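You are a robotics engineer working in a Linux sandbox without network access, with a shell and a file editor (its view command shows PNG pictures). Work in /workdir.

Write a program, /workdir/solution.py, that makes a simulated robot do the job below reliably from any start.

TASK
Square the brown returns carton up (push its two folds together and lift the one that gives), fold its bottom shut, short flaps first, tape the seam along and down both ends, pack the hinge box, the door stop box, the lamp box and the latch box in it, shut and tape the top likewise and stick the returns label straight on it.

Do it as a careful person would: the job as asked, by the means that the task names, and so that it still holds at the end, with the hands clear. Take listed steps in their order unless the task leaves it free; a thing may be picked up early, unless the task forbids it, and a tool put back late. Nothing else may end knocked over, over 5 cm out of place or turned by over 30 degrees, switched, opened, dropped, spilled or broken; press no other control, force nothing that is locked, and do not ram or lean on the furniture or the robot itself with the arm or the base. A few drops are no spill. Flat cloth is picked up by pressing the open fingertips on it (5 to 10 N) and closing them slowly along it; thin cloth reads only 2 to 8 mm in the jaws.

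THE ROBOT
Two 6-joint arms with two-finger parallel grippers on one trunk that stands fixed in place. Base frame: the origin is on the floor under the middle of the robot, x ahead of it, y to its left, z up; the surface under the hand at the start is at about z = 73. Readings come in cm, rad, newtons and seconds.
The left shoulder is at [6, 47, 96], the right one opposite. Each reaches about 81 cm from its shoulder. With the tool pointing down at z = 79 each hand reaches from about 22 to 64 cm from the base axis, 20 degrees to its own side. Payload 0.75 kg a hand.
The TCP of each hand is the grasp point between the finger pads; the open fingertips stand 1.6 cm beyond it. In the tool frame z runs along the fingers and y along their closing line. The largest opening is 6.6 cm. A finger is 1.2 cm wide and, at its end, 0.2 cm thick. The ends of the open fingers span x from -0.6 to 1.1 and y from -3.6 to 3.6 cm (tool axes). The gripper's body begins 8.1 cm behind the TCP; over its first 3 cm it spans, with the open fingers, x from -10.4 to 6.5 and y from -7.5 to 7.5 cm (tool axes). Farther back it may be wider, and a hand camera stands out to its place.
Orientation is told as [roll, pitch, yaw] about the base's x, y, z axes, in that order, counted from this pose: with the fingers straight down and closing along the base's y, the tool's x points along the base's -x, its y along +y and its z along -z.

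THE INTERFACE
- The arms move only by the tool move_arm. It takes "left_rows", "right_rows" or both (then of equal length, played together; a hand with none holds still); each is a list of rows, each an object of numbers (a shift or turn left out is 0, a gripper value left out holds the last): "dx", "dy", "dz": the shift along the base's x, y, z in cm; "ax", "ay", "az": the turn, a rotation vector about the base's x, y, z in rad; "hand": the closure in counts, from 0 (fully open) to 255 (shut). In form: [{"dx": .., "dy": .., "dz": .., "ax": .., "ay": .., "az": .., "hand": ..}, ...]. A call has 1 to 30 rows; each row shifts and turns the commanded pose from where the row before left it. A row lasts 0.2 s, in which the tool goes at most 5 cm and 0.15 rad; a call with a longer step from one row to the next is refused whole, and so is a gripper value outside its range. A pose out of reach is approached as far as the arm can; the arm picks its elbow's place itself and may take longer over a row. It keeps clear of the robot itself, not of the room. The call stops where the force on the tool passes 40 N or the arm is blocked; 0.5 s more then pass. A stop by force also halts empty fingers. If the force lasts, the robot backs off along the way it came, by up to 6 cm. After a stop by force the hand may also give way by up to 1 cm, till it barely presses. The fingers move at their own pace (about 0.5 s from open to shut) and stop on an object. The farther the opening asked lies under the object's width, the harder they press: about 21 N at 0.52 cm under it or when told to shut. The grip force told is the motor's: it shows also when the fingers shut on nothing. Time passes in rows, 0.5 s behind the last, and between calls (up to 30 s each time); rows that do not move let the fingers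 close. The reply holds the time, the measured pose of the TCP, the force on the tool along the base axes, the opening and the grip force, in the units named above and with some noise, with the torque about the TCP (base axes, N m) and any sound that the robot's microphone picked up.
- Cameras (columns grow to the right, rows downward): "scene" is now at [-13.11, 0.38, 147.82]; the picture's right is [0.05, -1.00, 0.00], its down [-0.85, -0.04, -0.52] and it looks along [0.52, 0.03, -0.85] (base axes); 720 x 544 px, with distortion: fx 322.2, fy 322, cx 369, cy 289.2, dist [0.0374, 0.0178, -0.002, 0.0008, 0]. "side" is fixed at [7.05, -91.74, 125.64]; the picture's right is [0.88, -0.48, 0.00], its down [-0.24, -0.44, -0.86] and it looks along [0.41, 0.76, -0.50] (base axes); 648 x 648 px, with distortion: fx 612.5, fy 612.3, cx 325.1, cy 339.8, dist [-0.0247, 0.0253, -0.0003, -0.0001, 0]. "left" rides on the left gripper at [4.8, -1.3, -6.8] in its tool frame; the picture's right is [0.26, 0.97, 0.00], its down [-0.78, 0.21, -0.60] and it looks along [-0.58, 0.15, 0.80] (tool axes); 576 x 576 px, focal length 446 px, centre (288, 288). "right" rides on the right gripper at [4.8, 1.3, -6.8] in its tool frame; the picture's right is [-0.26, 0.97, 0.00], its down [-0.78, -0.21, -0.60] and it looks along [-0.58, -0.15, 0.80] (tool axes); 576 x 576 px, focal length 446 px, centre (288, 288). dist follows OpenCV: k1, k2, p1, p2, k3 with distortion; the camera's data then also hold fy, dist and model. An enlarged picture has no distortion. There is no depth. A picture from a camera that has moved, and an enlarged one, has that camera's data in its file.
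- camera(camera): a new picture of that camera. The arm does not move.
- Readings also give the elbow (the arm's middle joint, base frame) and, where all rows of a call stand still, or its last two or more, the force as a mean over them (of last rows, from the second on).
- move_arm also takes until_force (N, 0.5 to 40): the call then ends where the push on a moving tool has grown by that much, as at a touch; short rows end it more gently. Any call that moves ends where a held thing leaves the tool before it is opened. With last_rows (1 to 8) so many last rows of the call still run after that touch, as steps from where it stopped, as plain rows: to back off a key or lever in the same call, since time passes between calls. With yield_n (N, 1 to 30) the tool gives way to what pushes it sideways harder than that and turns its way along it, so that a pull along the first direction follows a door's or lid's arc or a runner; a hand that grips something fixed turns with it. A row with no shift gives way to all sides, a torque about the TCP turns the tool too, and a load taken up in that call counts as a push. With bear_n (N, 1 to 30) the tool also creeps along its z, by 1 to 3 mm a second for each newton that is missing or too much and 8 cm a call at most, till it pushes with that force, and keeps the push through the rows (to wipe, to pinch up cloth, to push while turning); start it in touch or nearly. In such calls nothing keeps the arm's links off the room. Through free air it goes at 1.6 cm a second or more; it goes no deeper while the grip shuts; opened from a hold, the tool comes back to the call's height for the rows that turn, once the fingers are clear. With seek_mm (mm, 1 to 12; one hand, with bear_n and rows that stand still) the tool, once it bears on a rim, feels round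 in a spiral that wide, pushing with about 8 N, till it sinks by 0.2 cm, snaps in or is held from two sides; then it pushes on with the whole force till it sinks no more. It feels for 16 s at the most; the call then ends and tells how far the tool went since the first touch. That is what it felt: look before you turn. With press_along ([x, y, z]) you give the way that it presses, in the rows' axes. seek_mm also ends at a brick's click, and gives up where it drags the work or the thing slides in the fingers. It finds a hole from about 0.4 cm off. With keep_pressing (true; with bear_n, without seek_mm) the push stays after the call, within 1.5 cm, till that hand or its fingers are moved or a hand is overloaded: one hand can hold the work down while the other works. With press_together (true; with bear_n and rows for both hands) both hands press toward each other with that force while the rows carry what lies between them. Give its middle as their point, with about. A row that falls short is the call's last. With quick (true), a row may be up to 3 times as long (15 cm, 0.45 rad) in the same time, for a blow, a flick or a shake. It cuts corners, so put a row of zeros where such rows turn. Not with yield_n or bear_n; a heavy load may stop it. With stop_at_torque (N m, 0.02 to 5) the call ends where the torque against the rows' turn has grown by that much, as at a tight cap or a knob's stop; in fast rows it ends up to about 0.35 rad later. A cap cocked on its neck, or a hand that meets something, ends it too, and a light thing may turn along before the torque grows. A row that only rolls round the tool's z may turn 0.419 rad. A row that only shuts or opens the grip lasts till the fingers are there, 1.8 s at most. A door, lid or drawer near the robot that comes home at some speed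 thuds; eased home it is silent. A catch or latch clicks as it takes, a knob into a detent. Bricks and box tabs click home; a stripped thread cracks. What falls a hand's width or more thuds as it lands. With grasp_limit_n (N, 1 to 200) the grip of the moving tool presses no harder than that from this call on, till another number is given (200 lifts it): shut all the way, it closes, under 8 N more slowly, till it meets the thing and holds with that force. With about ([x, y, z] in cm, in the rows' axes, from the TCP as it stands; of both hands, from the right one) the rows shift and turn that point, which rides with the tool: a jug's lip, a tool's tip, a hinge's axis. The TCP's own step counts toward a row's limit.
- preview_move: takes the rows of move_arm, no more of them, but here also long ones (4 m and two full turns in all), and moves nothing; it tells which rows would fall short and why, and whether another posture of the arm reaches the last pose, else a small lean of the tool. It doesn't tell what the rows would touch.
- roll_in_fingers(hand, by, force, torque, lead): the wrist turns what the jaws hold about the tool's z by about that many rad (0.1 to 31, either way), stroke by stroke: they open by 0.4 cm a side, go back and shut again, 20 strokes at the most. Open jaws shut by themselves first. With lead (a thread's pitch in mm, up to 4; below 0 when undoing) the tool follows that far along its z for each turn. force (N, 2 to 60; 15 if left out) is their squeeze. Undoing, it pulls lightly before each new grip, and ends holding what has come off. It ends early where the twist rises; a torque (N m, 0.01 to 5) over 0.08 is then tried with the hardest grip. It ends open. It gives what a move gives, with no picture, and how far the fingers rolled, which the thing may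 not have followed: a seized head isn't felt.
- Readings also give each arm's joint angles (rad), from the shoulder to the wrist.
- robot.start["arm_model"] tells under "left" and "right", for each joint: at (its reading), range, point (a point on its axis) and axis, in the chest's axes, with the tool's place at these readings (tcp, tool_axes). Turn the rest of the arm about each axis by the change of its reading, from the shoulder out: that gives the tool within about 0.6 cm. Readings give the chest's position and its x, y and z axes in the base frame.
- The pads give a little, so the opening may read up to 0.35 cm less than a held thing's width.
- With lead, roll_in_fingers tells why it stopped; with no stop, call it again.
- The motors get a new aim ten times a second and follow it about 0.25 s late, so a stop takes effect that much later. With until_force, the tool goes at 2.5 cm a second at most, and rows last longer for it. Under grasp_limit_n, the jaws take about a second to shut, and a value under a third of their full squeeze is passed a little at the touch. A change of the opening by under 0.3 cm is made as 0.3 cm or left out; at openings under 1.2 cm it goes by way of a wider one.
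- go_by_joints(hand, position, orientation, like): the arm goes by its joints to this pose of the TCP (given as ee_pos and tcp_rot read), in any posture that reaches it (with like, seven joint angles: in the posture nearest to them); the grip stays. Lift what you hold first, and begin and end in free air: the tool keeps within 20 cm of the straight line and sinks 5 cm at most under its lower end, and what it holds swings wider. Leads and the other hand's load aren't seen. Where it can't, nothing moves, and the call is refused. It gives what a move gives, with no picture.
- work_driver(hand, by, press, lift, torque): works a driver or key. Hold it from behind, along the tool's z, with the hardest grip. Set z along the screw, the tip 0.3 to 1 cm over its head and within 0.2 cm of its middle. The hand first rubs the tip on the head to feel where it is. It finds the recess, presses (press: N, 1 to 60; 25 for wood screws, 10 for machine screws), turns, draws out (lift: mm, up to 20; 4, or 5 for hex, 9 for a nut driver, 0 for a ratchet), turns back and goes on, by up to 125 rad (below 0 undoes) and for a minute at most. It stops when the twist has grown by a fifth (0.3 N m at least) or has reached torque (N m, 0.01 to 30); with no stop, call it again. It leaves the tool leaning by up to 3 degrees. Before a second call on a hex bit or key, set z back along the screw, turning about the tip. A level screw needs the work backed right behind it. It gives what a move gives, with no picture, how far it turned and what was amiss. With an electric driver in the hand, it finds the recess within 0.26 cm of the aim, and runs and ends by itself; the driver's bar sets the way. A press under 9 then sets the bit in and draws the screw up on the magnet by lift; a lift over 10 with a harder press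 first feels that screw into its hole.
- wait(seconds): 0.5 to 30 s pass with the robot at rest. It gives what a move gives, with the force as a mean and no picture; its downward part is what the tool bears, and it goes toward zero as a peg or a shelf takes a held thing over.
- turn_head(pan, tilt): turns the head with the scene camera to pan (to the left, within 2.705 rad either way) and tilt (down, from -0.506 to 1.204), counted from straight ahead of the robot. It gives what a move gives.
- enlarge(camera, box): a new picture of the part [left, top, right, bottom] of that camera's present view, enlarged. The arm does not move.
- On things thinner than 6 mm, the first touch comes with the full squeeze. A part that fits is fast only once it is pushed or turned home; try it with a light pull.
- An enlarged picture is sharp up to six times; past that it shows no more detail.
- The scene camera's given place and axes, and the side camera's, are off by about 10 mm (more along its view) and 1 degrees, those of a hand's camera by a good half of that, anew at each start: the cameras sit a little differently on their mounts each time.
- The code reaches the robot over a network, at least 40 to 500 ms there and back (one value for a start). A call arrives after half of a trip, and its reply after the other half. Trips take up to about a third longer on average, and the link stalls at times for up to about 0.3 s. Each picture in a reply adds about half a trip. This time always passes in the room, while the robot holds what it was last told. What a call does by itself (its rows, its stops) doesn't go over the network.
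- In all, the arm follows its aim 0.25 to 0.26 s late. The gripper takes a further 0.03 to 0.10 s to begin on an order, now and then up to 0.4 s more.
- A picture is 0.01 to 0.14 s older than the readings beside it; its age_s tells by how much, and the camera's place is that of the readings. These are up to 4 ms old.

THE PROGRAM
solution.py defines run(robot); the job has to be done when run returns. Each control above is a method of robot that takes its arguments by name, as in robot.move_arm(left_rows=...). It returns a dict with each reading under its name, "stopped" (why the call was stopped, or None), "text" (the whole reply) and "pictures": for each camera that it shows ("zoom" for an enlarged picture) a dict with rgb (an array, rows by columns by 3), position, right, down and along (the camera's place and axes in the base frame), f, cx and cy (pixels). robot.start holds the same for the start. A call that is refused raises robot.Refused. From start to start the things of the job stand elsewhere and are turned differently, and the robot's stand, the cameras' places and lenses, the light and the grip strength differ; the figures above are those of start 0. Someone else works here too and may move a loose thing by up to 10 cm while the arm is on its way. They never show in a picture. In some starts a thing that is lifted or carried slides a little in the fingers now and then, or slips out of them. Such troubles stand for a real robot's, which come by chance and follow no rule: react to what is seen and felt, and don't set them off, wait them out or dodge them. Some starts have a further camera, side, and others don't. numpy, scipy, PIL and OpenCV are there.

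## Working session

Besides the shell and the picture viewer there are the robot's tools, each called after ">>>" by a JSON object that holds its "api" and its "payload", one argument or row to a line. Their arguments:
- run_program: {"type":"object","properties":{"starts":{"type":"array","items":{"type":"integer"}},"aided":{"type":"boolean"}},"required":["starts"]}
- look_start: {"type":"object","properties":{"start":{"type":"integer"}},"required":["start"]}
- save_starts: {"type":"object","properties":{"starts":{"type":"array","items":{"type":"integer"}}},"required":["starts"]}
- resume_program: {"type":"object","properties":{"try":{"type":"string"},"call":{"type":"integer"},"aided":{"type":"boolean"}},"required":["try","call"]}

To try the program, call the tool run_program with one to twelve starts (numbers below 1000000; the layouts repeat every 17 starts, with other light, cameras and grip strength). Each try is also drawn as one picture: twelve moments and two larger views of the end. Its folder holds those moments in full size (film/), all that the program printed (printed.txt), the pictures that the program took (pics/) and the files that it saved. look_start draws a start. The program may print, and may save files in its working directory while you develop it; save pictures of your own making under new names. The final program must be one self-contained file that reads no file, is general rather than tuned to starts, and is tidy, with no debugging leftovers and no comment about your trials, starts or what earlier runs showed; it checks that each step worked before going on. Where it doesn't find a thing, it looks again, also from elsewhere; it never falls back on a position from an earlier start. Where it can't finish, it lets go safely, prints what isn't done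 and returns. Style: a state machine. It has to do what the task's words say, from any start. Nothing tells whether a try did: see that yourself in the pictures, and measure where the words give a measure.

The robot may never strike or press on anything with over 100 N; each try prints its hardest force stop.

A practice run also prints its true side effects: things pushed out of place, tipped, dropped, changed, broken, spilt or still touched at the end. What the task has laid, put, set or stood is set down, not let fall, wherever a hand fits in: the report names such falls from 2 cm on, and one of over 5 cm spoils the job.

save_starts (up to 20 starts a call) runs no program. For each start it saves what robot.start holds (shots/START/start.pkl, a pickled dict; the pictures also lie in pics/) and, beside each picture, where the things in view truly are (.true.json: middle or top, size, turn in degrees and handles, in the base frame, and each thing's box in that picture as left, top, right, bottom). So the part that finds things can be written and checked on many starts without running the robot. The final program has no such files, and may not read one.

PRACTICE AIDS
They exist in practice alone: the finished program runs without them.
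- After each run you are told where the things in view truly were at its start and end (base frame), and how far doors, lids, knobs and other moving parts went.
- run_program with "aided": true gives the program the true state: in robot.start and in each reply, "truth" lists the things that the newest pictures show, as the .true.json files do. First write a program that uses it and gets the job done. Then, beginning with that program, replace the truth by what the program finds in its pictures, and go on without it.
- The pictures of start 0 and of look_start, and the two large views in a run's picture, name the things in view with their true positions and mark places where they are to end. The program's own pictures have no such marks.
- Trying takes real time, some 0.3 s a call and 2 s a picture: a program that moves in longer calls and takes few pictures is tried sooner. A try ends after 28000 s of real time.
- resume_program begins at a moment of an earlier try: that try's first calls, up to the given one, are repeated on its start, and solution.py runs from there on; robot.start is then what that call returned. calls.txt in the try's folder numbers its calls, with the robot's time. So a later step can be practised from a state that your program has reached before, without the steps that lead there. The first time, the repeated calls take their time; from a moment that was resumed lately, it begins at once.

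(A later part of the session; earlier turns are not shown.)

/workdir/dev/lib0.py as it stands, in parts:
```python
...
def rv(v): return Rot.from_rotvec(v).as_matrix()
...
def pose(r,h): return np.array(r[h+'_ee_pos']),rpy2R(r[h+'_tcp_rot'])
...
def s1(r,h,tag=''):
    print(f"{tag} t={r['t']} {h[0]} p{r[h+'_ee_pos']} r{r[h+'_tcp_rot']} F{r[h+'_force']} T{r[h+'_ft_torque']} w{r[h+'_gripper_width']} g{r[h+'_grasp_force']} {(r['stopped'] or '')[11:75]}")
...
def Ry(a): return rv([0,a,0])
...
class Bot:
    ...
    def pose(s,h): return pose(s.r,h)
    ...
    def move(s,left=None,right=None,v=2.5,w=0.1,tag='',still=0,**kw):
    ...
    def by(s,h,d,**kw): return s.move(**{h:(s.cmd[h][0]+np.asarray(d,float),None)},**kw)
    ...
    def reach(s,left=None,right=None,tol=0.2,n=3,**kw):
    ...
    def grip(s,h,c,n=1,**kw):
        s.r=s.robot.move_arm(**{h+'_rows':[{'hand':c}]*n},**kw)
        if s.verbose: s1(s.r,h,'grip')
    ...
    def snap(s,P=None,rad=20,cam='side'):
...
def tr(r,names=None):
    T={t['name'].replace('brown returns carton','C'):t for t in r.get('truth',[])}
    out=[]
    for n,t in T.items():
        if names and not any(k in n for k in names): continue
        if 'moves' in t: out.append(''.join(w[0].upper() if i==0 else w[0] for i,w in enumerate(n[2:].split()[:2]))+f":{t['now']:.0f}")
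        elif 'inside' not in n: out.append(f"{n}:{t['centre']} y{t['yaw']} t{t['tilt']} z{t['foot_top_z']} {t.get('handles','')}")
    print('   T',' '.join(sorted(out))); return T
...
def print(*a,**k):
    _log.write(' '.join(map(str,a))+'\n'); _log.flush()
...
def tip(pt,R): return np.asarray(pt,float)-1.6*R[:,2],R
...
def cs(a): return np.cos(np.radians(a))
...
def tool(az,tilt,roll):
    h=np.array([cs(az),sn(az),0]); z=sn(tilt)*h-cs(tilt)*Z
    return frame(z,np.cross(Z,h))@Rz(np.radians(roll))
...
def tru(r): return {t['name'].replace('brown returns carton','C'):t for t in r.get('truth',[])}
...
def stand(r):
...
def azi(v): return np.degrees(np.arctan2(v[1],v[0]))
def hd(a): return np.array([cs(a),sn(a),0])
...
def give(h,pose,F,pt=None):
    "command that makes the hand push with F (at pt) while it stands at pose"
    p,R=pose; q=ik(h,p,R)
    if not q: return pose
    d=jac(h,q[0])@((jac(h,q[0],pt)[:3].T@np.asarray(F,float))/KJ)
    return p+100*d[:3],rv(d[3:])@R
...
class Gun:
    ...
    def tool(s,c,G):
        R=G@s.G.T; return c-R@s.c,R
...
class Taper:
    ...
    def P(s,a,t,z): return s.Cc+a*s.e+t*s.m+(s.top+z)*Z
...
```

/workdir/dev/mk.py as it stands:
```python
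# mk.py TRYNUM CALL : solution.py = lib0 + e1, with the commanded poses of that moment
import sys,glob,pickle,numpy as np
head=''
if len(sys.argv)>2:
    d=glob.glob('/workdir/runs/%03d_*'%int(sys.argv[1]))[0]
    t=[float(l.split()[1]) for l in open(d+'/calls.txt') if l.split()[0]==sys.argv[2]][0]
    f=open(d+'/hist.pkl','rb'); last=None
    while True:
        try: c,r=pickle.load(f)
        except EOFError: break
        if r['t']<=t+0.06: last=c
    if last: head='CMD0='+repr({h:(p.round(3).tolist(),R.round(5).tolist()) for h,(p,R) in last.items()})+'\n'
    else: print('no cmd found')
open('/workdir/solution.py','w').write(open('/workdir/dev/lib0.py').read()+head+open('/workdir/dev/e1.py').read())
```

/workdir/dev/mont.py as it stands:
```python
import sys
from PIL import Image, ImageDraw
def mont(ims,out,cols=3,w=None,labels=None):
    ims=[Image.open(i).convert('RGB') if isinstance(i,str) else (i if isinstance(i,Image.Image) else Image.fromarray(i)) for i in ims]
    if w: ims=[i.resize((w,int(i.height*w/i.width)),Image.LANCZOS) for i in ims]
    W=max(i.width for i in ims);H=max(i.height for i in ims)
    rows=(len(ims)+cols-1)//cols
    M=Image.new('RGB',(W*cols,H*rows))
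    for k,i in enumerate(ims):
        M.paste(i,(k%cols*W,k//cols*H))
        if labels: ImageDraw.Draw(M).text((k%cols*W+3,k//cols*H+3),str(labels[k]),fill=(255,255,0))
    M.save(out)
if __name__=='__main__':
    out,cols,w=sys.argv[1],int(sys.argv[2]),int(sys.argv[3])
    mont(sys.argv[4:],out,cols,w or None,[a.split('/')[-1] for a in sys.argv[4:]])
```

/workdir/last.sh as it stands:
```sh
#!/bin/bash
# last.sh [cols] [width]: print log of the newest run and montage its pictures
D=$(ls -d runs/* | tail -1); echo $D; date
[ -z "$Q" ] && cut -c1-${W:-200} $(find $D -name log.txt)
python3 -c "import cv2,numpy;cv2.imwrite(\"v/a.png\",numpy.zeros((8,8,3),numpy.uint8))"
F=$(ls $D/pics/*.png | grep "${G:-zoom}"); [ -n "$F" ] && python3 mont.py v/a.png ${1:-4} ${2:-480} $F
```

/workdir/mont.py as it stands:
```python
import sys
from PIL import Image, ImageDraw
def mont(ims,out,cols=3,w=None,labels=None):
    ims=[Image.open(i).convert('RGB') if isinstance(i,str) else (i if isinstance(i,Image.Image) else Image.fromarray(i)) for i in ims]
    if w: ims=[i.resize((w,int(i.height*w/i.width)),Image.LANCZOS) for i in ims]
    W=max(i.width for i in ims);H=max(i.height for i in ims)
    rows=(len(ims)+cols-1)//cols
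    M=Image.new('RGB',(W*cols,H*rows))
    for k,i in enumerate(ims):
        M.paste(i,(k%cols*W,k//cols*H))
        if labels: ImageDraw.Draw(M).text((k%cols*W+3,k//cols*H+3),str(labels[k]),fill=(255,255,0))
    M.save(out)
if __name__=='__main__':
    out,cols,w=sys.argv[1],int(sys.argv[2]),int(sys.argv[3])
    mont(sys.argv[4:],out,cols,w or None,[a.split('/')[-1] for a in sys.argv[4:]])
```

View /workdir/v/a.png

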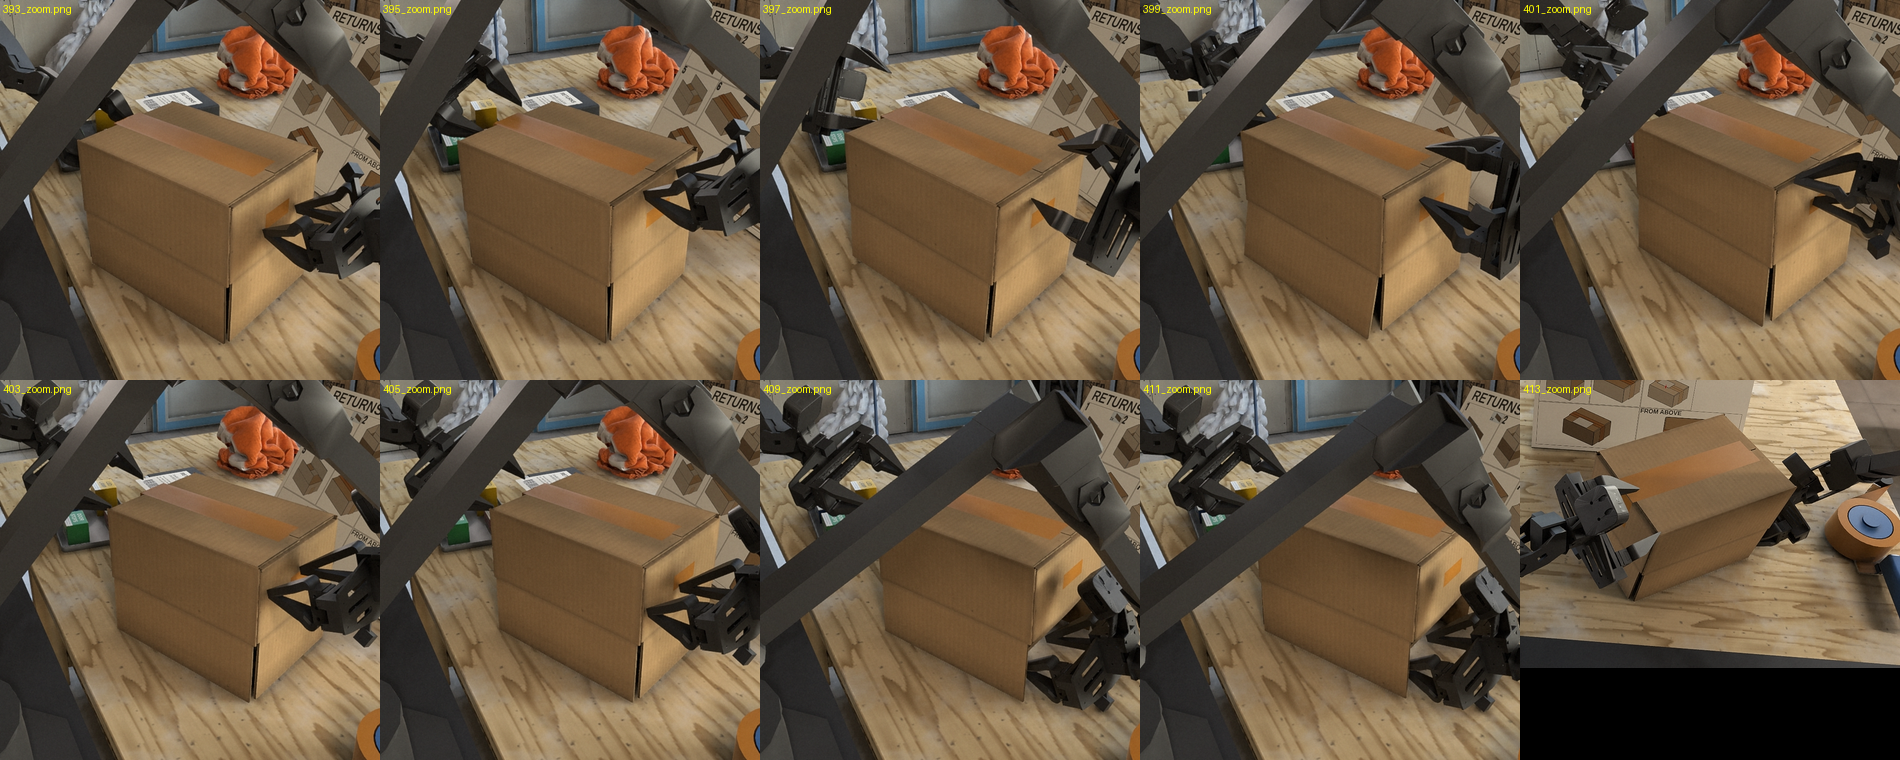

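```bash
cd /workdir
cat > dev/e1.py <<'E'
def run(robot):
    b=Bot(robot); h='right'
    b.by('left',[0,25,0])
    def C(): 
        T=tru(robot.camera(camera='side')); return np.array(T['C']['centre']),T['C']['yaw']
    sg=1
    for R,c,F in((tool(0,0,0),0,8),(tool(0,0,0),255,8),(tool(0,22,0),0,8),(tool(0,22,180-170),255,4),(tool(30,30,90),255,8),(tool(0,0,0),0,16)):
        c0,y0=C(); P=c0+8.5*hd(y0); P[2]=74.1
        b.grip(h,c); b.verbose=False
        b.reach(right=tip(P+2*Z,R)); b.by(h,[0,0,-4],v=.5,until_force=5); b.verbose=True
        s1(b.r,h,'touch')
        b.by(h,[0,0,-(F-4)/8],still=2,tag='press'); p0=b.pose(h)[0]
        b.by(h,[4*sg,0,0],v=.6,still=1,tag='drag'); c1,y1=C(); print('   hand',b.pose(h)[0]-p0,'carton',c1-c0,y1-y0)
        b.verbose=False; b.by(h,[0,0,5]); sg=-sg
E
python3 dev/mk.py
```

```text
(no output)
```

>>> {"api": "run_program", "payload": {
  "starts": [14],
  "aided": true
}}

```text
start 14: the program ran to its end; ended at 66 s after 61 calls; force stops 0; side effects: none; picture: runs/059_start14/film.png
truly, at the start (base frame, cm): brown returns carton middle [42.0, -11.8, 73.2], turned -90.0 degrees; hinge box middle [32.9, 24.1, 74.9], turned -95.0 degrees; brown returns carton inside top [37.5, -11.8, 81.8], turned -90.0 degrees; door stop box middle [31.9, 13.9, 75.4], turned -95.0 degrees; lamp box middle [40.7, 23.3, 76.3], turned -95.0 degrees; latch box middle [39.9, 13.1, 75.1], turned -95.0 degrees; returns label middle [51.9, 15.7, 80.5], turned -90.0 degrees; brown returns carton left bottom flap middle [33.0, -8.3, 73.9], turned to 0.0 degrees (shut 90.0, open 0.0); brown returns carton front bottom flap middle [32.6, -11.8, 73.2], turned to 0.0 degrees (shut 90.0, open 0.0); brown returns carton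 left wall middle [42.0, -8.3, 73.9], turned to 2.0 degrees (shut 90.0, open 0.0); brown returns carton back bottom flap middle [32.6, -28.8, 74.2], turned to 0.0 degrees (shut 90.0, open 0.0); brown returns carton back wall middle [42.0, -28.8, 74.2], turned to 178.0 degrees (shut 90.0, open 0.0); brown returns carton left top flap middle [51.0, -8.3, 73.9], turned to 0.0 degrees (shut 90.0, open 0.0); brown returns carton front top flap middle [51.4, -11.8, 73.2], turned to 0.0 degrees (shut 90.0, open 0.0); brown returns carton right bottom flap middle [33.0, -32.3, 73.5], turned to -0.0 degrees (shut 90.0, open 0.0); spares tray middle [36.4, 18.5, 73.6], turned -95.0 degrees
truly, at the end (base frame, cm): brown returns carton middle [38.3, -11.1, 73.2], turned -85.0 degrees; hinge box middle [32.9, 24.1, 74.9], turned -95.0 degrees; brown returns carton inside top [33.8, -11.5, 81.8], turned -85.0 degrees; door stop box middle [31.9, 13.9, 75.4], turned -95.0 degrees; lamp box middle [40.7, 23.3, 76.3], turned -95.0 degrees; latch box middle [39.9, 13.1, 75.1], turned -95.0 degrees; returns label middle [51.9, 15.7, 80.5], turned -90.0 degrees; brown returns carton back wall middle [39.8, -28.0, 74.2], turned to 178.0 degrees (shut 90.0, open 0.0); brown returns carton back bottom flap middle [30.5, -28.9, 74.2], turned to 0.0 degrees (shut 90.0, open 0.0); brown returns carton right wall middle [40.1, -31.5, 73.5], turned to 2.0 degrees (shut 90.0, open 0.0); brown returns carton front bottom flap middle [28.9, -12.0, 73.2], turned to 0.0 degrees (shut 90.0, open 0.0); brown returns carton left wall middle [37.9, -7.6, 73.9], turned to 2.0 degrees (shut 90.0, open 0.0); brown returns carton back top flap middle [49.2, -27.2, 74.2], turned to 0.0 degrees (shut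 90.0, open 0.0); brown returns carton front top flap middle [47.6, -10.3, 73.2], turned to 0.0 degrees (shut 90.0, open 0.0); brown returns carton right bottom flap middle [31.2, -32.3, 73.5], turned to -0.0 degrees (shut 90.0, open 0.0); brown returns carton left bottom flap middle [29.0, -8.4, 73.9], turned to 0.0 degrees (shut 90.0, open 0.0)
truly, parts that move: brown returns carton left bottom flap turns from 90 (shut) to 0 (open) degrees: 0 at the start, 0 to 0 on the way, 0 at the end; brown returns carton front bottom flap turns from 90 (shut) to 0 (open) degrees: 0 at the start, 0 to 0 on the way, 0 at the end; brown returns carton left wall turns from 90 (shut) to 0 (open) degrees: 2 at the start, 2 to 2 on the way, 2 at the end; brown returns carton back bottom flap turns from 90 (shut) to 0 (open) degrees: 0 at the start, 0 to 0 on the way, 0 at the end; brown returns carton back wall turns from 90 (shut) to 0 (open) degrees: 178 at the start, 178 to 178 on the way, 178 at the end; brown returns carton left top flap turns from 90 (shut) to 0 (open) degrees: 0 at the start, 0 to 0 on the way, 0 at the end; brown returns carton front top flap turns from 90 (shut) to 0 (open) degrees: 0 at the start, 0 to 0 on the way, 0 at the end; brown returns carton right bottom flap turns from 90 (shut) to 0 (open) degrees: -0 at the start, -0 to -0 on the way, -0 at the end
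```

```bash
cd /workdir; W=150 ./last.sh 5 380
```

```text
runs/059_start14
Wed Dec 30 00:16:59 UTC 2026
 t=2.6 l p[31.59, 41.21, 106.5] r[0.003, 0.017, 0.0] F[4.5, -1.9, 2.6] T[-0.09, -0.11, 0.09] w6.59 g0.0 
grip t=3.4 r p[32.94, -12.53, 100.33] r[-0.017, 0.014, 0.004] F[0.9, 1.1, 1.1] T[-0.03, 0.03, 0.01] w6.59 g0.1 
touch t=9.5 r p[42.27, -20.11, 75.97] r[0.005, 0.001, 0.003] F[-3.1, -2.0, 1.8] T[-0.03, -0.09, 0.03] w6.59 g0.0 row 6 (right hand): the force on the 
press t=10.6 r p[42.27, -20.1, 75.96] r[0.005, 0.001, 0.003] F[-4.7, -3.0, 7.3] T[-0.23, 0.02, -0.09] w6.59 g0.0 
drag t=12.8 r p[45.86, -19.6, 75.95] r[0.009, 0.004, 0.005] F[-10.2, -3.6, 7.3] T[-0.19, -0.02, -0.14] w6.59 g0.1 
   hand [ 3.59  0.5  -0.01] carton [2.5 0.4 0. ] 3.0
touch t=20.2 r p[44.81, -19.95, 75.94] r[0.002, 0.002, -0.007] F[-2.8, -0.9, 0.3] T[0.04, -0.07, 0.02] w0.0 g24.7 row 7 (right hand): the force on the
press t=21.4 r p[44.84, -19.93, 75.94] r[0.004, 0.0, -0.007] F[-3.5, -4.3, 3.8] T[-0.03, 0.1, 0.03] w0.0 g25.3 
drag t=23.6 r p[41.9, -19.88, 75.96] r[0.014, -0.021, -0.016] F[8.0, 3.6, 3.8] T[-0.03, 0.08, 0.03] w0.0 g25.5 
   hand [-2.94  0.05  0.02] carton [-2.8  0.   0. ] 0.0
touch t=30.6 r p[41.23, -19.69, 76.26] r[-0.002, -0.393, 0.005] F[-0.1, 0.1, 0.7] T[0.1, -0.07, 0.04] w6.58 g0.1 row 7 (right hand): the force on the 
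press t=31.7 r p[41.27, -19.64, 76.27] r[0.0, -0.396, 0.007] F[-0.2, -0.2, 3.1] T[-0.14, 0.04, -0.04] w6.59 g0.5 
drag t=33.9 r p[44.44, -19.21, 76.24] r[0.0, -0.391, 0.02] F[-9.0, -3.6, 8.5] T[-0.14, 0.07, -0.06] w6.59 g0.1 
   hand [ 3.17  0.43 -0.03] carton [2.8 0.4 0. ] 2.0
touch t=39.5 r p[44.17, -19.43, 76.26] r[0.075, -0.388, -0.187] F[-0.6, -0.3, 2.0] T[-0.1, 0.01, -0.01] w0.0 g25.9 row 5 (right hand): the force on th
press t=40.6 r p[44.17, -19.43, 76.26] r[0.077, -0.388, -0.188] F[-0.6, -1.3, 0.4] T[0.06, 0.02, 0.0] w0.0 g26.1 
drag t=42.8 r p[40.74, -19.54, 76.26] r[0.077, -0.391, -0.192] F[6.6, 4.6, -1.4] T[-0.08, 0.01, 0.04] w0.0 g25.6 
   hand [-3.43 -0.11  0.  ] carton [-3.2 -0.1  0. ] 1.0
touch t=49.0 r p[40.83, -20.05, 76.86] r[0.52, -0.016, -1.052] F[-2.5, 0.0, 2.5] T[0.0, 0.01, -0.04] w0.0 g25.7 
press t=50.1 r p[40.7, -20.2, 76.24] r[0.51, -0.019, -1.049] F[-3.6, -3.1, 3.2] T[-0.03, -0.03, 0.09] w0.0 g25.9 
drag t=52.3 r p[44.62, -20.17, 76.12] r[0.511, -0.01, -1.051] F[-4.1, -3.7, 3.2] T[0.06, -0.01, 0.03] w0.0 g25.8 
   hand [ 3.92  0.03 -0.12] carton [0. 0. 0.] 0.0
touch t=61.7 r p[41.7, -19.53, 75.96] r[0.0, -0.007, -0.003] F[-0.8, -0.6, 0.7] T[0.04, -0.03, -0.01] w6.57 g0.1 row 6 (right hand): the force on the 
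press t=62.9 r p[41.77, -19.5, 75.94] r[0.0, -0.01, -0.005] F[-8.2, -5.6, 22.9] T[-0.94, 0.48, -0.11] w6.59 g0.4 
drag t=65.1 r p[39.83, -19.4, 76.08] r[0.025, -0.053, -0.009] F[9.8, 2.7, 13.3] T[-0.47, 0.1, 0.15] w6.58 g0.2 
   hand [-1.94  0.1   0.14] carton [-1.8  0.2  0. ] 0.0
```

```bash
cd /workdir
cat > dev/e1.py <<'E'
def endpose(h,c,e,roll,beta,gap=12.17):
    d=e if h=='left' else -e
    R=rv(np.radians(roll)*e)@tool(azi(d),90,0)@Ry(np.radians(beta))
    return tip(c-gap*d,R)
def run(robot):
    b=Bot(robot)
    R0={'left':-165,'right':-180}
    off={h:b.cmd[h][0]-b.pose(h)[0] for h in R0}
    for beta,cl,v in((-22,0,4),(-22,255,1),(-5,0,1),(-5,255,1),(-40,255,1),(-40,0,1)):
        r=robot.camera(camera='scene'); L,A,R_,B,th,e,m=stand(r); c=(L+R_)/2+85.4*Z
        def at(h,z,F,gap=12.17):
            p,R=give(h,endpose(h,c+(z-85.4)*Z,e,R0[h],beta,gap),F*(e if h=='left' else -e)); return p+off[h],R
        def look():
            r=b.snap(c,24); tr(r,['C']); print('   gap',(b.pose('right')[0]-b.pose('left')[0])@e)
        print('=====',beta,cl,v)
        b.verbose=False
        b.move(**{h:at(h,85,0,14) for h in R0})
        for h in R0: b.grip(h,cl)
        b.move(**{h:at(h,85,12) for h in R0},v=.5,still=1); b.snap(c+12*e,5)
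        b.verbose=True
        b.move(**{h:at(h,88.5,12) for h in R0},v=v); look(); b.verbose=False
        b.move(**{h:at(h,85,12) for h in R0},v=1)
        b.move(**{h:at(h,85,0,14.5) for h in R0})
E
python3 dev/mk.py 57 325
```

```text
(no output)
```

>>> {"api": "resume_program", "payload": {
  "try": "057_start14",
  "call": 325,
  "aided": true
}}

```text
start 14: the program ran to its end; ended at 415 s after 61 calls; force stops 20, the hardest at 62 N; side effects: returns carton left is still touched; returns carton right top is still touched; picture: runs/060_start14/film.png
truly, at the start (base frame, cm): brown returns carton middle [42.0, -11.8, 73.2], turned -90.0 degrees; hinge box middle [32.9, 24.1, 74.9], turned -95.0 degrees; brown returns carton inside top [37.5, -11.8, 81.8], turned -90.0 degrees; door stop box middle [31.9, 13.9, 75.4], turned -95.0 degrees; lamp box middle [40.7, 23.3, 76.3], turned -95.0 degrees; latch box middle [39.9, 13.1, 75.1], turned -95.0 degrees; returns label middle [51.9, 15.7, 80.5], turned -90.0 degrees; brown returns carton left bottom flap middle [33.0, -8.3, 73.9], turned to 0.0 degrees (shut 90.0, open 0.0); brown returns carton front bottom flap middle [32.6, -11.8, 73.2], turned to 0.0 degrees (shut 90.0, open 0.0); brown returns carton left wall middle [42.0, -8.3, 73.9], turned to 2.0 degrees (shut 90.0, open 0.0); brown returns carton back bottom flap middle [32.6, -28.8, 74.2], turned to 0.0 degrees (shut 90.0, open 0.0); brown returns carton back wall middle [42.0, -28.8, 74.2], turned to 178.0 degrees (shut 90.0, open 0.0); brown returns carton left top flap middle [51.0, -8.3, 73.9], turned to 0.0 degrees (shut 90.0, open 0.0); brown returns carton front top flap middle [51.4, -11.8, 73.2],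 turned to 0.0 degrees (shut 90.0, open 0.0); brown returns carton right bottom flap middle [33.0, -32.3, 73.5], turned to -0.0 degrees (shut 90.0, open 0.0); spares tray middle [36.4, 18.5, 73.6], turned -95.0 degrees
truly, at the end (base frame, cm): brown returns carton middle [29.5, -29.0, 87.6], turned -66.0 degrees; hinge box middle [32.9, 24.1, 74.9], turned -95.0 degrees; brown returns carton inside top [37.6, -25.7, 92.0], turned -66.0 degrees; door stop box middle [31.9, 13.9, 75.4], turned -95.0 degrees; lamp box middle [40.7, 23.3, 76.3], turned -95.0 degrees; latch box middle [39.9, 13.1, 75.1], turned -95.0 degrees; returns label middle [51.9, 15.7, 80.5], turned -90.0 degrees; brown returns carton left wall middle [32.4, -14.2, 88.6], turned to 90.6 degrees (shut 90.0, open 0.0); brown returns carton right top flap middle [41.9, -35.4, 77.6], turned to 4.9 degrees (shut 90.0, open 0.0); brown returns carton left bottom flap middle [34.3, -18.5, 92.9], turned to 89.9 degrees (shut 90.0, open 0.0); brown returns carton left top flap middle [32.0, -13.5, 79.6], turned to -0.9 degrees (shut 90.0, open 0.0); brown returns carton right wall middle [42.4, -36.4, 86.6], turned to 90.6 degrees (shut 90.0, open 0.0); brown returns carton back top flap middle [44.9, -20.9, 78.2], turned to 0.7 degrees (shut 90.0, open 0.0); brown returns carton back bottom flap middle [41.5, -23.8, 92.6], turned to 90.2 degrees (shut 90.0, open 0.0); brown returns carton back wall middle [45.2, -21.6, 87.6], turned to 89.4 degrees (shut 90.0, open 0.0); brown returns carton front bottom flap middle [33.6, -27.6, 92.6], turned to 90.1 degrees (shut 90.0, open 0.0)
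truly, parts that move: brown returns carton left bottom flap turns from 90 (shut) to 0 (open) degrees: 0 at the start, 0 to 90 on the way, 89.9 at the end; brown returns carton front bottom flap turns from 90 (shut) to 0 (open) degrees: 0 at the start, 0 to 90.2 on the way, 90.1 at the end; brown returns carton left wall turns from 90 (shut) to 0 (open) degrees: 2 at the start, 2 to 90.7 on the way, 90.6 at the end; brown returns carton back bottom flap turns from 90 (shut) to 0 (open) degrees: 0 at the start, 0 to 90.2 on the way, 90.2 at the end; brown returns carton back wall turns from 90 (shut) to 0 (open) degrees: 178 at the start, 89.3 to 178 on the way, 89.4 at the end; brown returns carton left top flap turns from 90 (shut) to 0 (open) degrees: 0 at the start, -1 to 0 on the way, -0.9 at the end; brown returns carton front top flap turns from 90 (shut) to 0 (open) degrees: 0 at the start, 0 to 1.3 on the way, 1.3 at the end; brown returns carton right bottom flap turns from 90 (shut) to 0 (open) degrees: -0 at the start, -0 to 90 on the way, 89.9 at the end
```

```bash
cd /workdir; W=150 ./last.sh 6 320
```

```text
runs/060_start14
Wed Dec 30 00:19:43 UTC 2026
===== -22 0 4
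 t=357.4 l p[31.59, -12.92, 88.63] r[-0.559, 1.058, 1.456] F[-7.3, 13.6, -4.4] T[-0.1, -0.06, -0.11] w6.59 g0.2 
 t=357.4 r p[43.04, -38.53, 88.47] r[-0.014, 1.159, -1.168] F[12.8, -15.0, -3.3] T[-0.04, -0.1, 0.23] w6.58 g0.0 
   T Bb:90 Bw:89 C:[29.8, -29.0, 86.6] y-67.0 t90 z[81.6, 91.7]  Fb:90 Lb:90 Lt:-1 Lw:91 Rb:90 Rt:1 Rw:91
   gap 28.0515781163408
===== -22 255 1
 t=367.1 l p[31.91, -12.87, 88.89] r[-0.558, 1.061, 1.461] F[-6.5, 12.9, -4.7] T[-0.2, -0.11, 0.09] w0.0 g25.9 
 t=367.1 r p[43.53, -38.39, 88.39] r[-0.028, 1.16, -1.19] F[10.1, -13.3, -3.6] T[-0.09, -0.14, -0.01] w0.0 g23.4 
   T Bb:90 Bw:89 C:[29.8, -29.3, 86.6] y-66.0 t90 z[81.6, 91.7]  Fb:90 Lb:90 Lt:-1 Lw:91 Rb:90 Rt:1 Rw:91
   gap 28.03682525021847
===== -5 0 1
 t=377.6 l p[32.15, -11.57, 87.09] r[-1.074, 1.276, 0.915] F[0.3, -0.5, -0.6] T[-0.08, -0.01, -0.03] w6.59 g0.2 row 5 (right hand): the force on the t
 t=377.6 r p[45.41, -40.56, 87.59] r[0.227, 1.4, -0.962] F[3.8, -0.5, 2.1] T[-0.34, -0.22, 0.19] w6.59 g0.1 row 5 (right hand): the force on the tool 
    ! ['stops so far: 3, the hardest at 41 N']
   T Bb:90 Bw:89 C:[29.8, -29.0, 86.6] y-67.0 t90 z[81.6, 91.7]  Fb:90 Lb:90 Lt:-1 Lw:91 Rb:90 Rt:1 Rw:91
   gap 31.86610855048396
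===== -5 255 1
 t=388.0 l p[32.19, -11.75, 87.32] r[-1.084, 1.277, 0.904] F[0.5, -2.6, -1.2] T[-0.02, -0.01, -0.01] w0.0 g25.8 row 5 (right hand): the force on the t
 t=388.0 r p[46.65, -40.43, 87.23] r[0.438, 1.351, -0.778] F[-2.0, 0.9, 1.9] T[-0.3, -0.11, 0.05] w0.0 g0.1 row 5 (right hand): the force on the tool 
    ! ['stops so far: 8, the hardest at 56 N']
   T Bb:90 Bw:89 C:[29.8, -29.0, 86.6] y-67.0 t90 z[81.6, 91.7]  Fb:90 Lb:90 Lt:-1 Lw:91 Rb:90 Rt:1 Rw:91
   gap 32.049045804914506
===== -40 255 1
 t=398.8 l p[32.87, -12.12, 87.11] r[-0.508, 1.005, 1.527] F[1.2, -4.0, 1.1] T[0.08, 0.08, -0.06] w0.0 g25.9 row 8 (right hand): the force on the tool
 t=398.8 r p[47.56, -37.85, 82.05] r[0.248, 0.995, -0.993] F[-3.1, 1.3, 3.1] T[-0.57, -0.19, 0.09] w0.0 g0.0 row 8 (right hand): the force on the tool
    ! ['stops so far: 13, the hardest at 62 N']
   T Bb:90 Bw:89 C:[29.8, -29.0, 86.6] y-67.0 t90 z[81.6, 91.7]  Fb:90 Lb:90 Lt:-1 Lw:91 Rb:90 Rt:1 Rw:91
   gap 29.422775362889936
===== -40 0 1
 t=411.2 l p[33.17, -13.06, 88.96] r[-0.413, 0.824, 1.637] F[1.8, -4.1, 1.7] T[0.1, 0.01, 0.05] w6.59 g0.1 row 9 (right hand): the force on the tool p
 t=411.2 r p[49.5, -35.0, 78.18] r[0.367, 0.747, -0.866] F[-1.3, -1.2, -2.3] T[-0.05, -0.08, 0.02] w6.59 g0.1 row 9 (right hand): the force on the too
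    ! ['stops so far: 18, the hardest at 62 N']
   T Bb:90 Bw:89 C:[29.9, -28.9, 87.2] y-68.0 t90 z[81.6, 92.8]  Fb:90 Ft:1 Lb:90 Lt:-1 Lw:91 Rb:90 Rt:2 Rw:91
   gap 26.573437557558073
```

View /workdir/v/a.png

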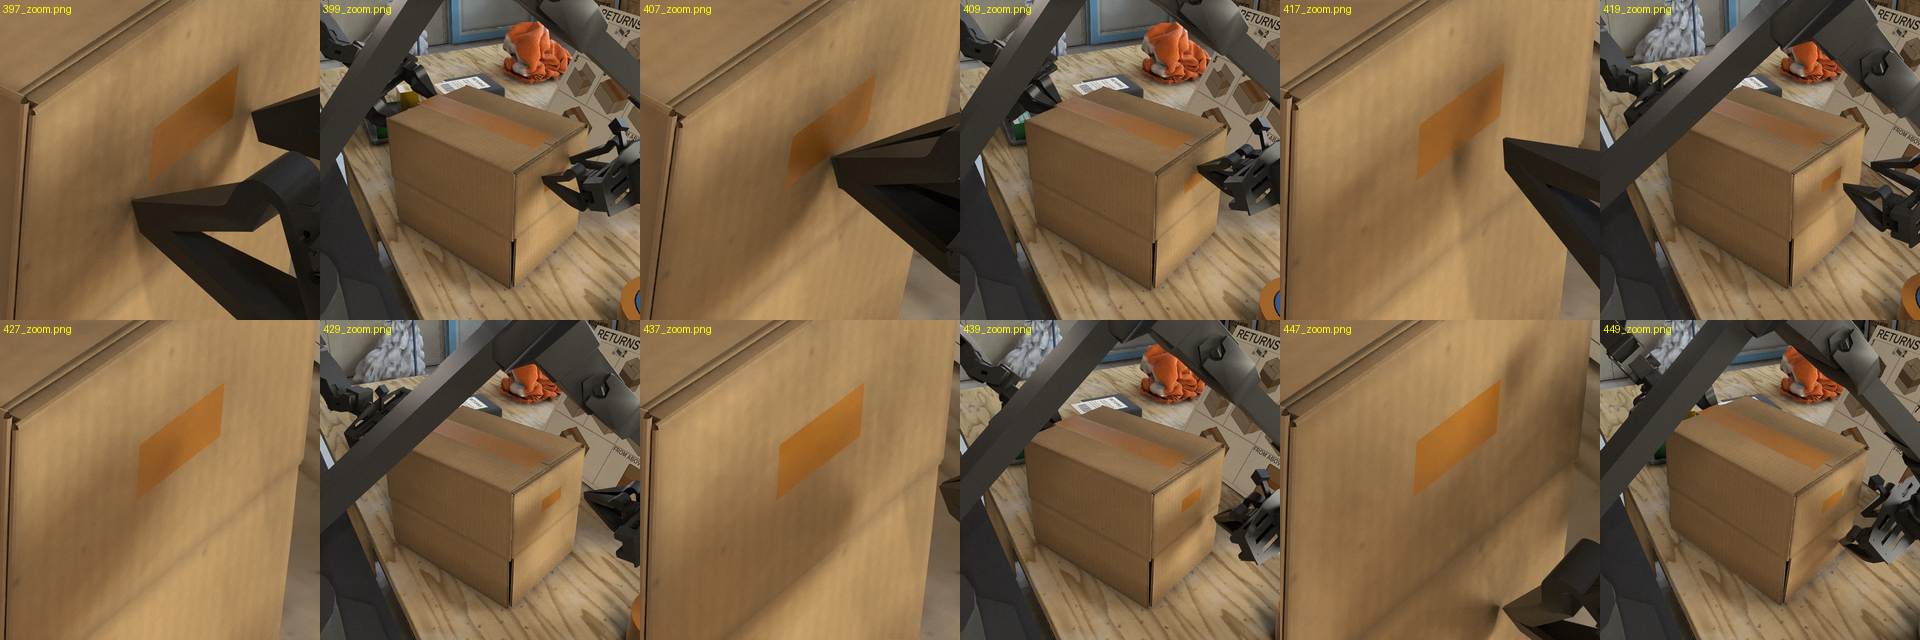

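```bash
cd /workdir; cat > dev/e1.py <<'E'
def endpose(h,c,e,roll,beta,gap=12.17):
    d=e if h=='left' else -e
    R=rv(np.radians(roll)*e)@tool(azi(d),90,0)@Ry(np.radians(beta))
    return tip(c-gap*d,R)
def run(robot):
    b=Bot(robot); H=('left','right')
    b.cmd['right']=b.pose('right')
    r=robot.camera(camera='scene'); L,A,R_,B,th,e,m=stand(r); c=(L+R_)/2+85.4*Z
    R0={'left':-160,'right':-180}
    b.move(**{h:[endpose(h,c+5*Z,e,R0[h],-22,16)]+[endpose(h,c+5*Z,e,R0[h]*(1-f),-22*cs(180*f),16) for f in(.2,.4,.6,.8,1)] for h in H})
    for beta,cl,v in((22,0,1),(22,255,1),(0,0,1),(0,255,1),(40,255,1),(40,0,1)):
        r=robot.camera(camera='scene'); L,A,R_,B,th,e,m=stand(r); c=(L+R_)/2+85.4*Z
        def at(h,z,F,gap=12.3):
            return give(h,endpose(h,c+(z-85.4)*Z,e,0,beta,gap),F*(e if h=='left' else -e))
        def look():
            r=b.snap(c,24); tr(r,['C']); print('   gap',(b.pose('right')[0]-b.pose('left')[0])@e)
        print('=====',beta,cl,v)
        b.verbose=False
        b.move(**{h:at(h,85,0,14) for h in H})
        for h in H: b.grip(h,cl)
        b.move(**{h:at(h,85,13) for h in H},v=.5,still=1)
        b.verbose=True
        b.move(**{h:at(h,88.5,13) for h in H},v=v); look(); b.verbose=False
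        b.move(**{h:at(h,85,13) for h in H},v=1)
        b.move(**{h:at(h,85,0,14.5) for h in H})
E
python3 dev/mk.py 57 325
```

```text
(no output)
```

>>> {"api": "resume_program", "payload": {
  "try": "057_start14",
  "call": 325,
  "aided": true
}}

```text
start 14: the program ran to its end; ended at 420 s after 58 calls; force stops 0; side effects: none; picture: runs/061_start14/film.png
truly, at the start (base frame, cm): brown returns carton middle [42.0, -11.8, 73.2], turned -90.0 degrees; hinge box middle [32.9, 24.1, 74.9], turned -95.0 degrees; brown returns carton inside top [37.5, -11.8, 81.8], turned -90.0 degrees; door stop box middle [31.9, 13.9, 75.4], turned -95.0 degrees; lamp box middle [40.7, 23.3, 76.3], turned -95.0 degrees; latch box middle [39.9, 13.1, 75.1], turned -95.0 degrees; returns label middle [51.9, 15.7, 80.5], turned -90.0 degrees; brown returns carton left bottom flap middle [33.0, -8.3, 73.9], turned to 0.0 degrees (shut 90.0, open 0.0); brown returns carton front bottom flap middle [32.6, -11.8, 73.2], turned to 0.0 degrees (shut 90.0, open 0.0); brown returns carton left wall middle [42.0, -8.3, 73.9], turned to 2.0 degrees (shut 90.0, open 0.0); brown returns carton back bottom flap middle [32.6, -28.8, 74.2], turned to 0.0 degrees (shut 90.0, open 0.0); brown returns carton back wall middle [42.0, -28.8, 74.2], turned to 178.0 degrees (shut 90.0, open 0.0); brown returns carton left top flap middle [51.0, -8.3, 73.9], turned to 0.0 degrees (shut 90.0, open 0.0); brown returns carton front top flap middle [51.4, -11.8, 73.2], turned to 0.0 degrees (shut 90.0, open 0.0); brown returns carton right bottom flap middle [33.0, -32.3, 73.5], turned to -0.0 degrees (shut 90.0, open 0.0); spares tray middle [36.4, 18.5, 73.6], turned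 -95.0 degrees
truly, at the end (base frame, cm): brown returns carton middle [28.8, -27.4, 86.6], turned -64.0 degrees; hinge box middle [32.9, 24.1, 74.9], turned -95.0 degrees; brown returns carton inside top [36.7, -23.6, 91.1], turned -64.0 degrees; door stop box middle [31.9, 13.9, 75.4], turned -95.0 degrees; lamp box middle [40.7, 23.3, 76.3], turned -95.0 degrees; latch box middle [39.9, 13.1, 75.1], turned -95.0 degrees; returns label middle [51.9, 15.7, 80.5], turned -90.0 degrees; brown returns carton right wall middle [41.9, -34.5, 86.6], turned to 90.6 degrees (shut 90.0, open 0.0); brown returns carton left wall middle [31.3, -12.5, 86.6], turned to 90.6 degrees (shut 90.0, open 0.0); brown returns carton left top flap middle [31.3, -12.4, 77.7], turned to -1.0 degrees (shut 90.0, open 0.0); brown returns carton right top flap middle [41.9, -34.4, 77.7], turned to 0.9 degrees (shut 90.0, open 0.0); brown returns carton right bottom flap middle [40.0, -30.6, 91.3], turned to 89.9 degrees (shut 90.0, open 0.0); brown returns carton left bottom flap middle [33.3, -16.4, 91.3], turned to 89.9 degrees (shut 90.0, open 0.0); brown returns carton back bottom flap middle [40.5, -21.5, 91.7], turned to 90.2 degrees (shut 90.0, open 0.0); brown returns carton front bottom flap middle [32.7, -25.5, 91.7], turned to 90.1 degrees (shut 90.0, open 0.0); brown returns carton back wall middle [44.4, -19.6, 86.6], turned to 89.4 degrees (shut 90.0, open 0.0)
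truly, parts that move: brown returns carton left bottom flap turns from 90 (shut) to 0 (open) degrees: 0 at the start, 0 to 90 on the way, 89.9 at the end; brown returns carton front bottom flap turns from 90 (shut) to 0 (open) degrees: 0 at the start, 0 to 90.2 on the way, 90.1 at the end; brown returns carton left wall turns from 90 (shut) to 0 (open) degrees: 2 at the start, 2 to 90.7 on the way, 90.6 at the end; brown returns carton back bottom flap turns from 90 (shut) to 0 (open) degrees: 0 at the start, 0 to 90.2 on the way, 90.2 at the end; brown returns carton back wall turns from 90 (shut) to 0 (open) degrees: 178 at the start, 89.3 to 178 on the way, 89.4 at the end; brown returns carton left top flap turns from 90 (shut) to 0 (open) degrees: 0 at the start, -1 to 0 on the way, -1 at the end; brown returns carton front top flap turns from 90 (shut) to 0 (open) degrees: 0 at the start, 0 to 1.3 on the way, 1.2 at the end; brown returns carton right bottom flap turns from 90 (shut) to 0 (open) degrees: -0 at the start, -0 to 90 on the way, 89.9 at the end
```

```bash
cd /workdir; W=150 ./last.sh 6 320
```

```text
runs/061_start14
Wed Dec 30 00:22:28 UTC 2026
 t=360.5 l p[30.34, -8.36, 88.21] r[-0.007, -1.129, -1.148] F[1.0, 1.6, -4.0] T[-0.09, 0.02, 0.0] w6.59 g0.1 
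 t=360.5 r p[44.55, -41.33, 90.29] r[0.071, -1.206, 1.935] F[8.8, -1.5, -3.7] T[-0.03, 0.12, 0.07] w6.58 g0.2 
===== 22 0 1
 t=367.2 l p[31.73, -12.41, 86.38] r[-0.01, -1.146, -1.148] F[-2.7, 4.9, -4.5] T[-0.16, 0.0, 0.12] w6.59 g0.0 
 t=367.2 r p[43.05, -37.64, 88.45] r[0.05, -1.204, 1.96] F[10.4, -11.3, -4.4] T[-0.14, -0.13, -0.09] w6.58 g0.1 
   T Bb:90 Bw:89 C:[29.5, -28.7, 86.6] y-66.0 t90 z[81.6, 91.7]  Fb:90 Ft:1 Lb:90 Lt:-1 Lw:91 Rb:90 Rt:1 Rw:91
   gap 27.65125710048069
===== 22 255 1
 t=376.8 l p[31.49, -12.11, 86.18] r[-0.011, -1.143, -1.153] F[-2.8, 6.8, -5.4] T[-0.17, 0.02, 0.03] w0.0 g26.1 
 t=376.8 r p[42.9, -37.28, 88.48] r[0.054, -1.208, 1.955] F[8.9, -9.7, -3.3] T[-0.12, -0.12, 0.02] w0.0 g22.9 
   T Bb:90 Bw:89 C:[29.4, -28.4, 86.8] y-66.0 t90 z[81.6, 91.9]  Fb:90 Lb:90 Lt:-1 Lw:91 Rb:90 Rt:1 Rw:91
   gap 27.6321182471328
===== 0 0 1
 t=387.8 l p[31.6, -11.98, 85.95] r[-0.042, -1.531, -1.117] F[0.0, 1.3, -8.3] T[-0.19, -0.01, -0.07] w6.57 g0.0 
 t=387.8 r p[42.9, -36.96, 87.51] r[2.079, -1.548, -0.063] F[10.5, -9.0, -6.4] T[-0.15, -0.15, 0.17] w6.59 g0.1 
   T Bb:90 Bw:89 C:[29.1, -28.2, 89.0] y-65.0 t90 z[83.2, 94.8]  Fb:90 Lb:90 Lt:-1 Lw:91 Rb:90 Rt:1 Rw:91
   gap 27.41540988495346
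===== 0 255 1
 t=397.0 l p[31.01, -11.97, 86.13] r[-0.096, -1.534, -1.046] F[-0.4, 0.0, -7.2] T[-0.21, -0.01, 0.04] w0.0 g25.6 
 t=397.0 r p[42.83, -36.68, 87.76] r[2.44, -1.548, -0.407] F[10.0, -9.1, -6.1] T[-0.19, -0.09, -0.01] w0.0 g25.5 
   T Bb:90 Bw:89 C:[29.0, -28.0, 89.4] y-65.0 t90 z[83.5, 95.2]  Fb:90 Lb:90 Lt:-1 Lw:91 Rb:90 Rt:1 Rw:91
   gap 27.38894404860401
===== 40 255 1
 t=406.6 l p[30.22, -11.62, 84.63] r[-0.021, -0.921, -1.141] F[-7.0, 8.3, 0.7] T[-0.02, -0.05, 0.14] w0.0 g25.6 
 t=406.6 r p[42.63, -36.19, 87.09] r[0.042, -0.895, 1.995] F[8.2, -10.1, -2.4] T[-0.11, -0.21, -0.05] w0.0 g26.0 
    ! ["left hand out of reach, approached as far as the arm can: row 2 (row 2: the arm can't take that pose from this posture; short by 0.4 cm and 0.
   T Bb:90 Bw:89 C:[28.9, -27.7, 86.7] y-64.0 t90 z[81.6, 91.8]  Fb:90 Ft:1 Lb:90 Lt:-1 Lw:91 Rb:90 Rt:1 Rw:91
   gap 27.50907405947638
===== 40 0 1
 t=417.3 l p[30.3, -11.11, 84.16] r[-0.016, -0.913, -1.119] F[-3.9, 5.2, -1.8] T[0.09, -0.05, 0.23] w6.59 g0.1 
 t=417.3 r p[42.61, -35.49, 87.27] r[0.056, -0.9, 2.001] F[2.7, -8.2, -3.1] T[-0.05, -0.17, -0.17] w6.58 g0.0 
   T Bb:90 Bw:89 C:[28.7, -27.1, 87.2] y-64.0 t90 z[81.6, 92.8]  Fb:90 Lb:90 Lt:-1 Lw:91 Rb:90 Rt:1 Rw:91
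   gap 27.309287444190964
```

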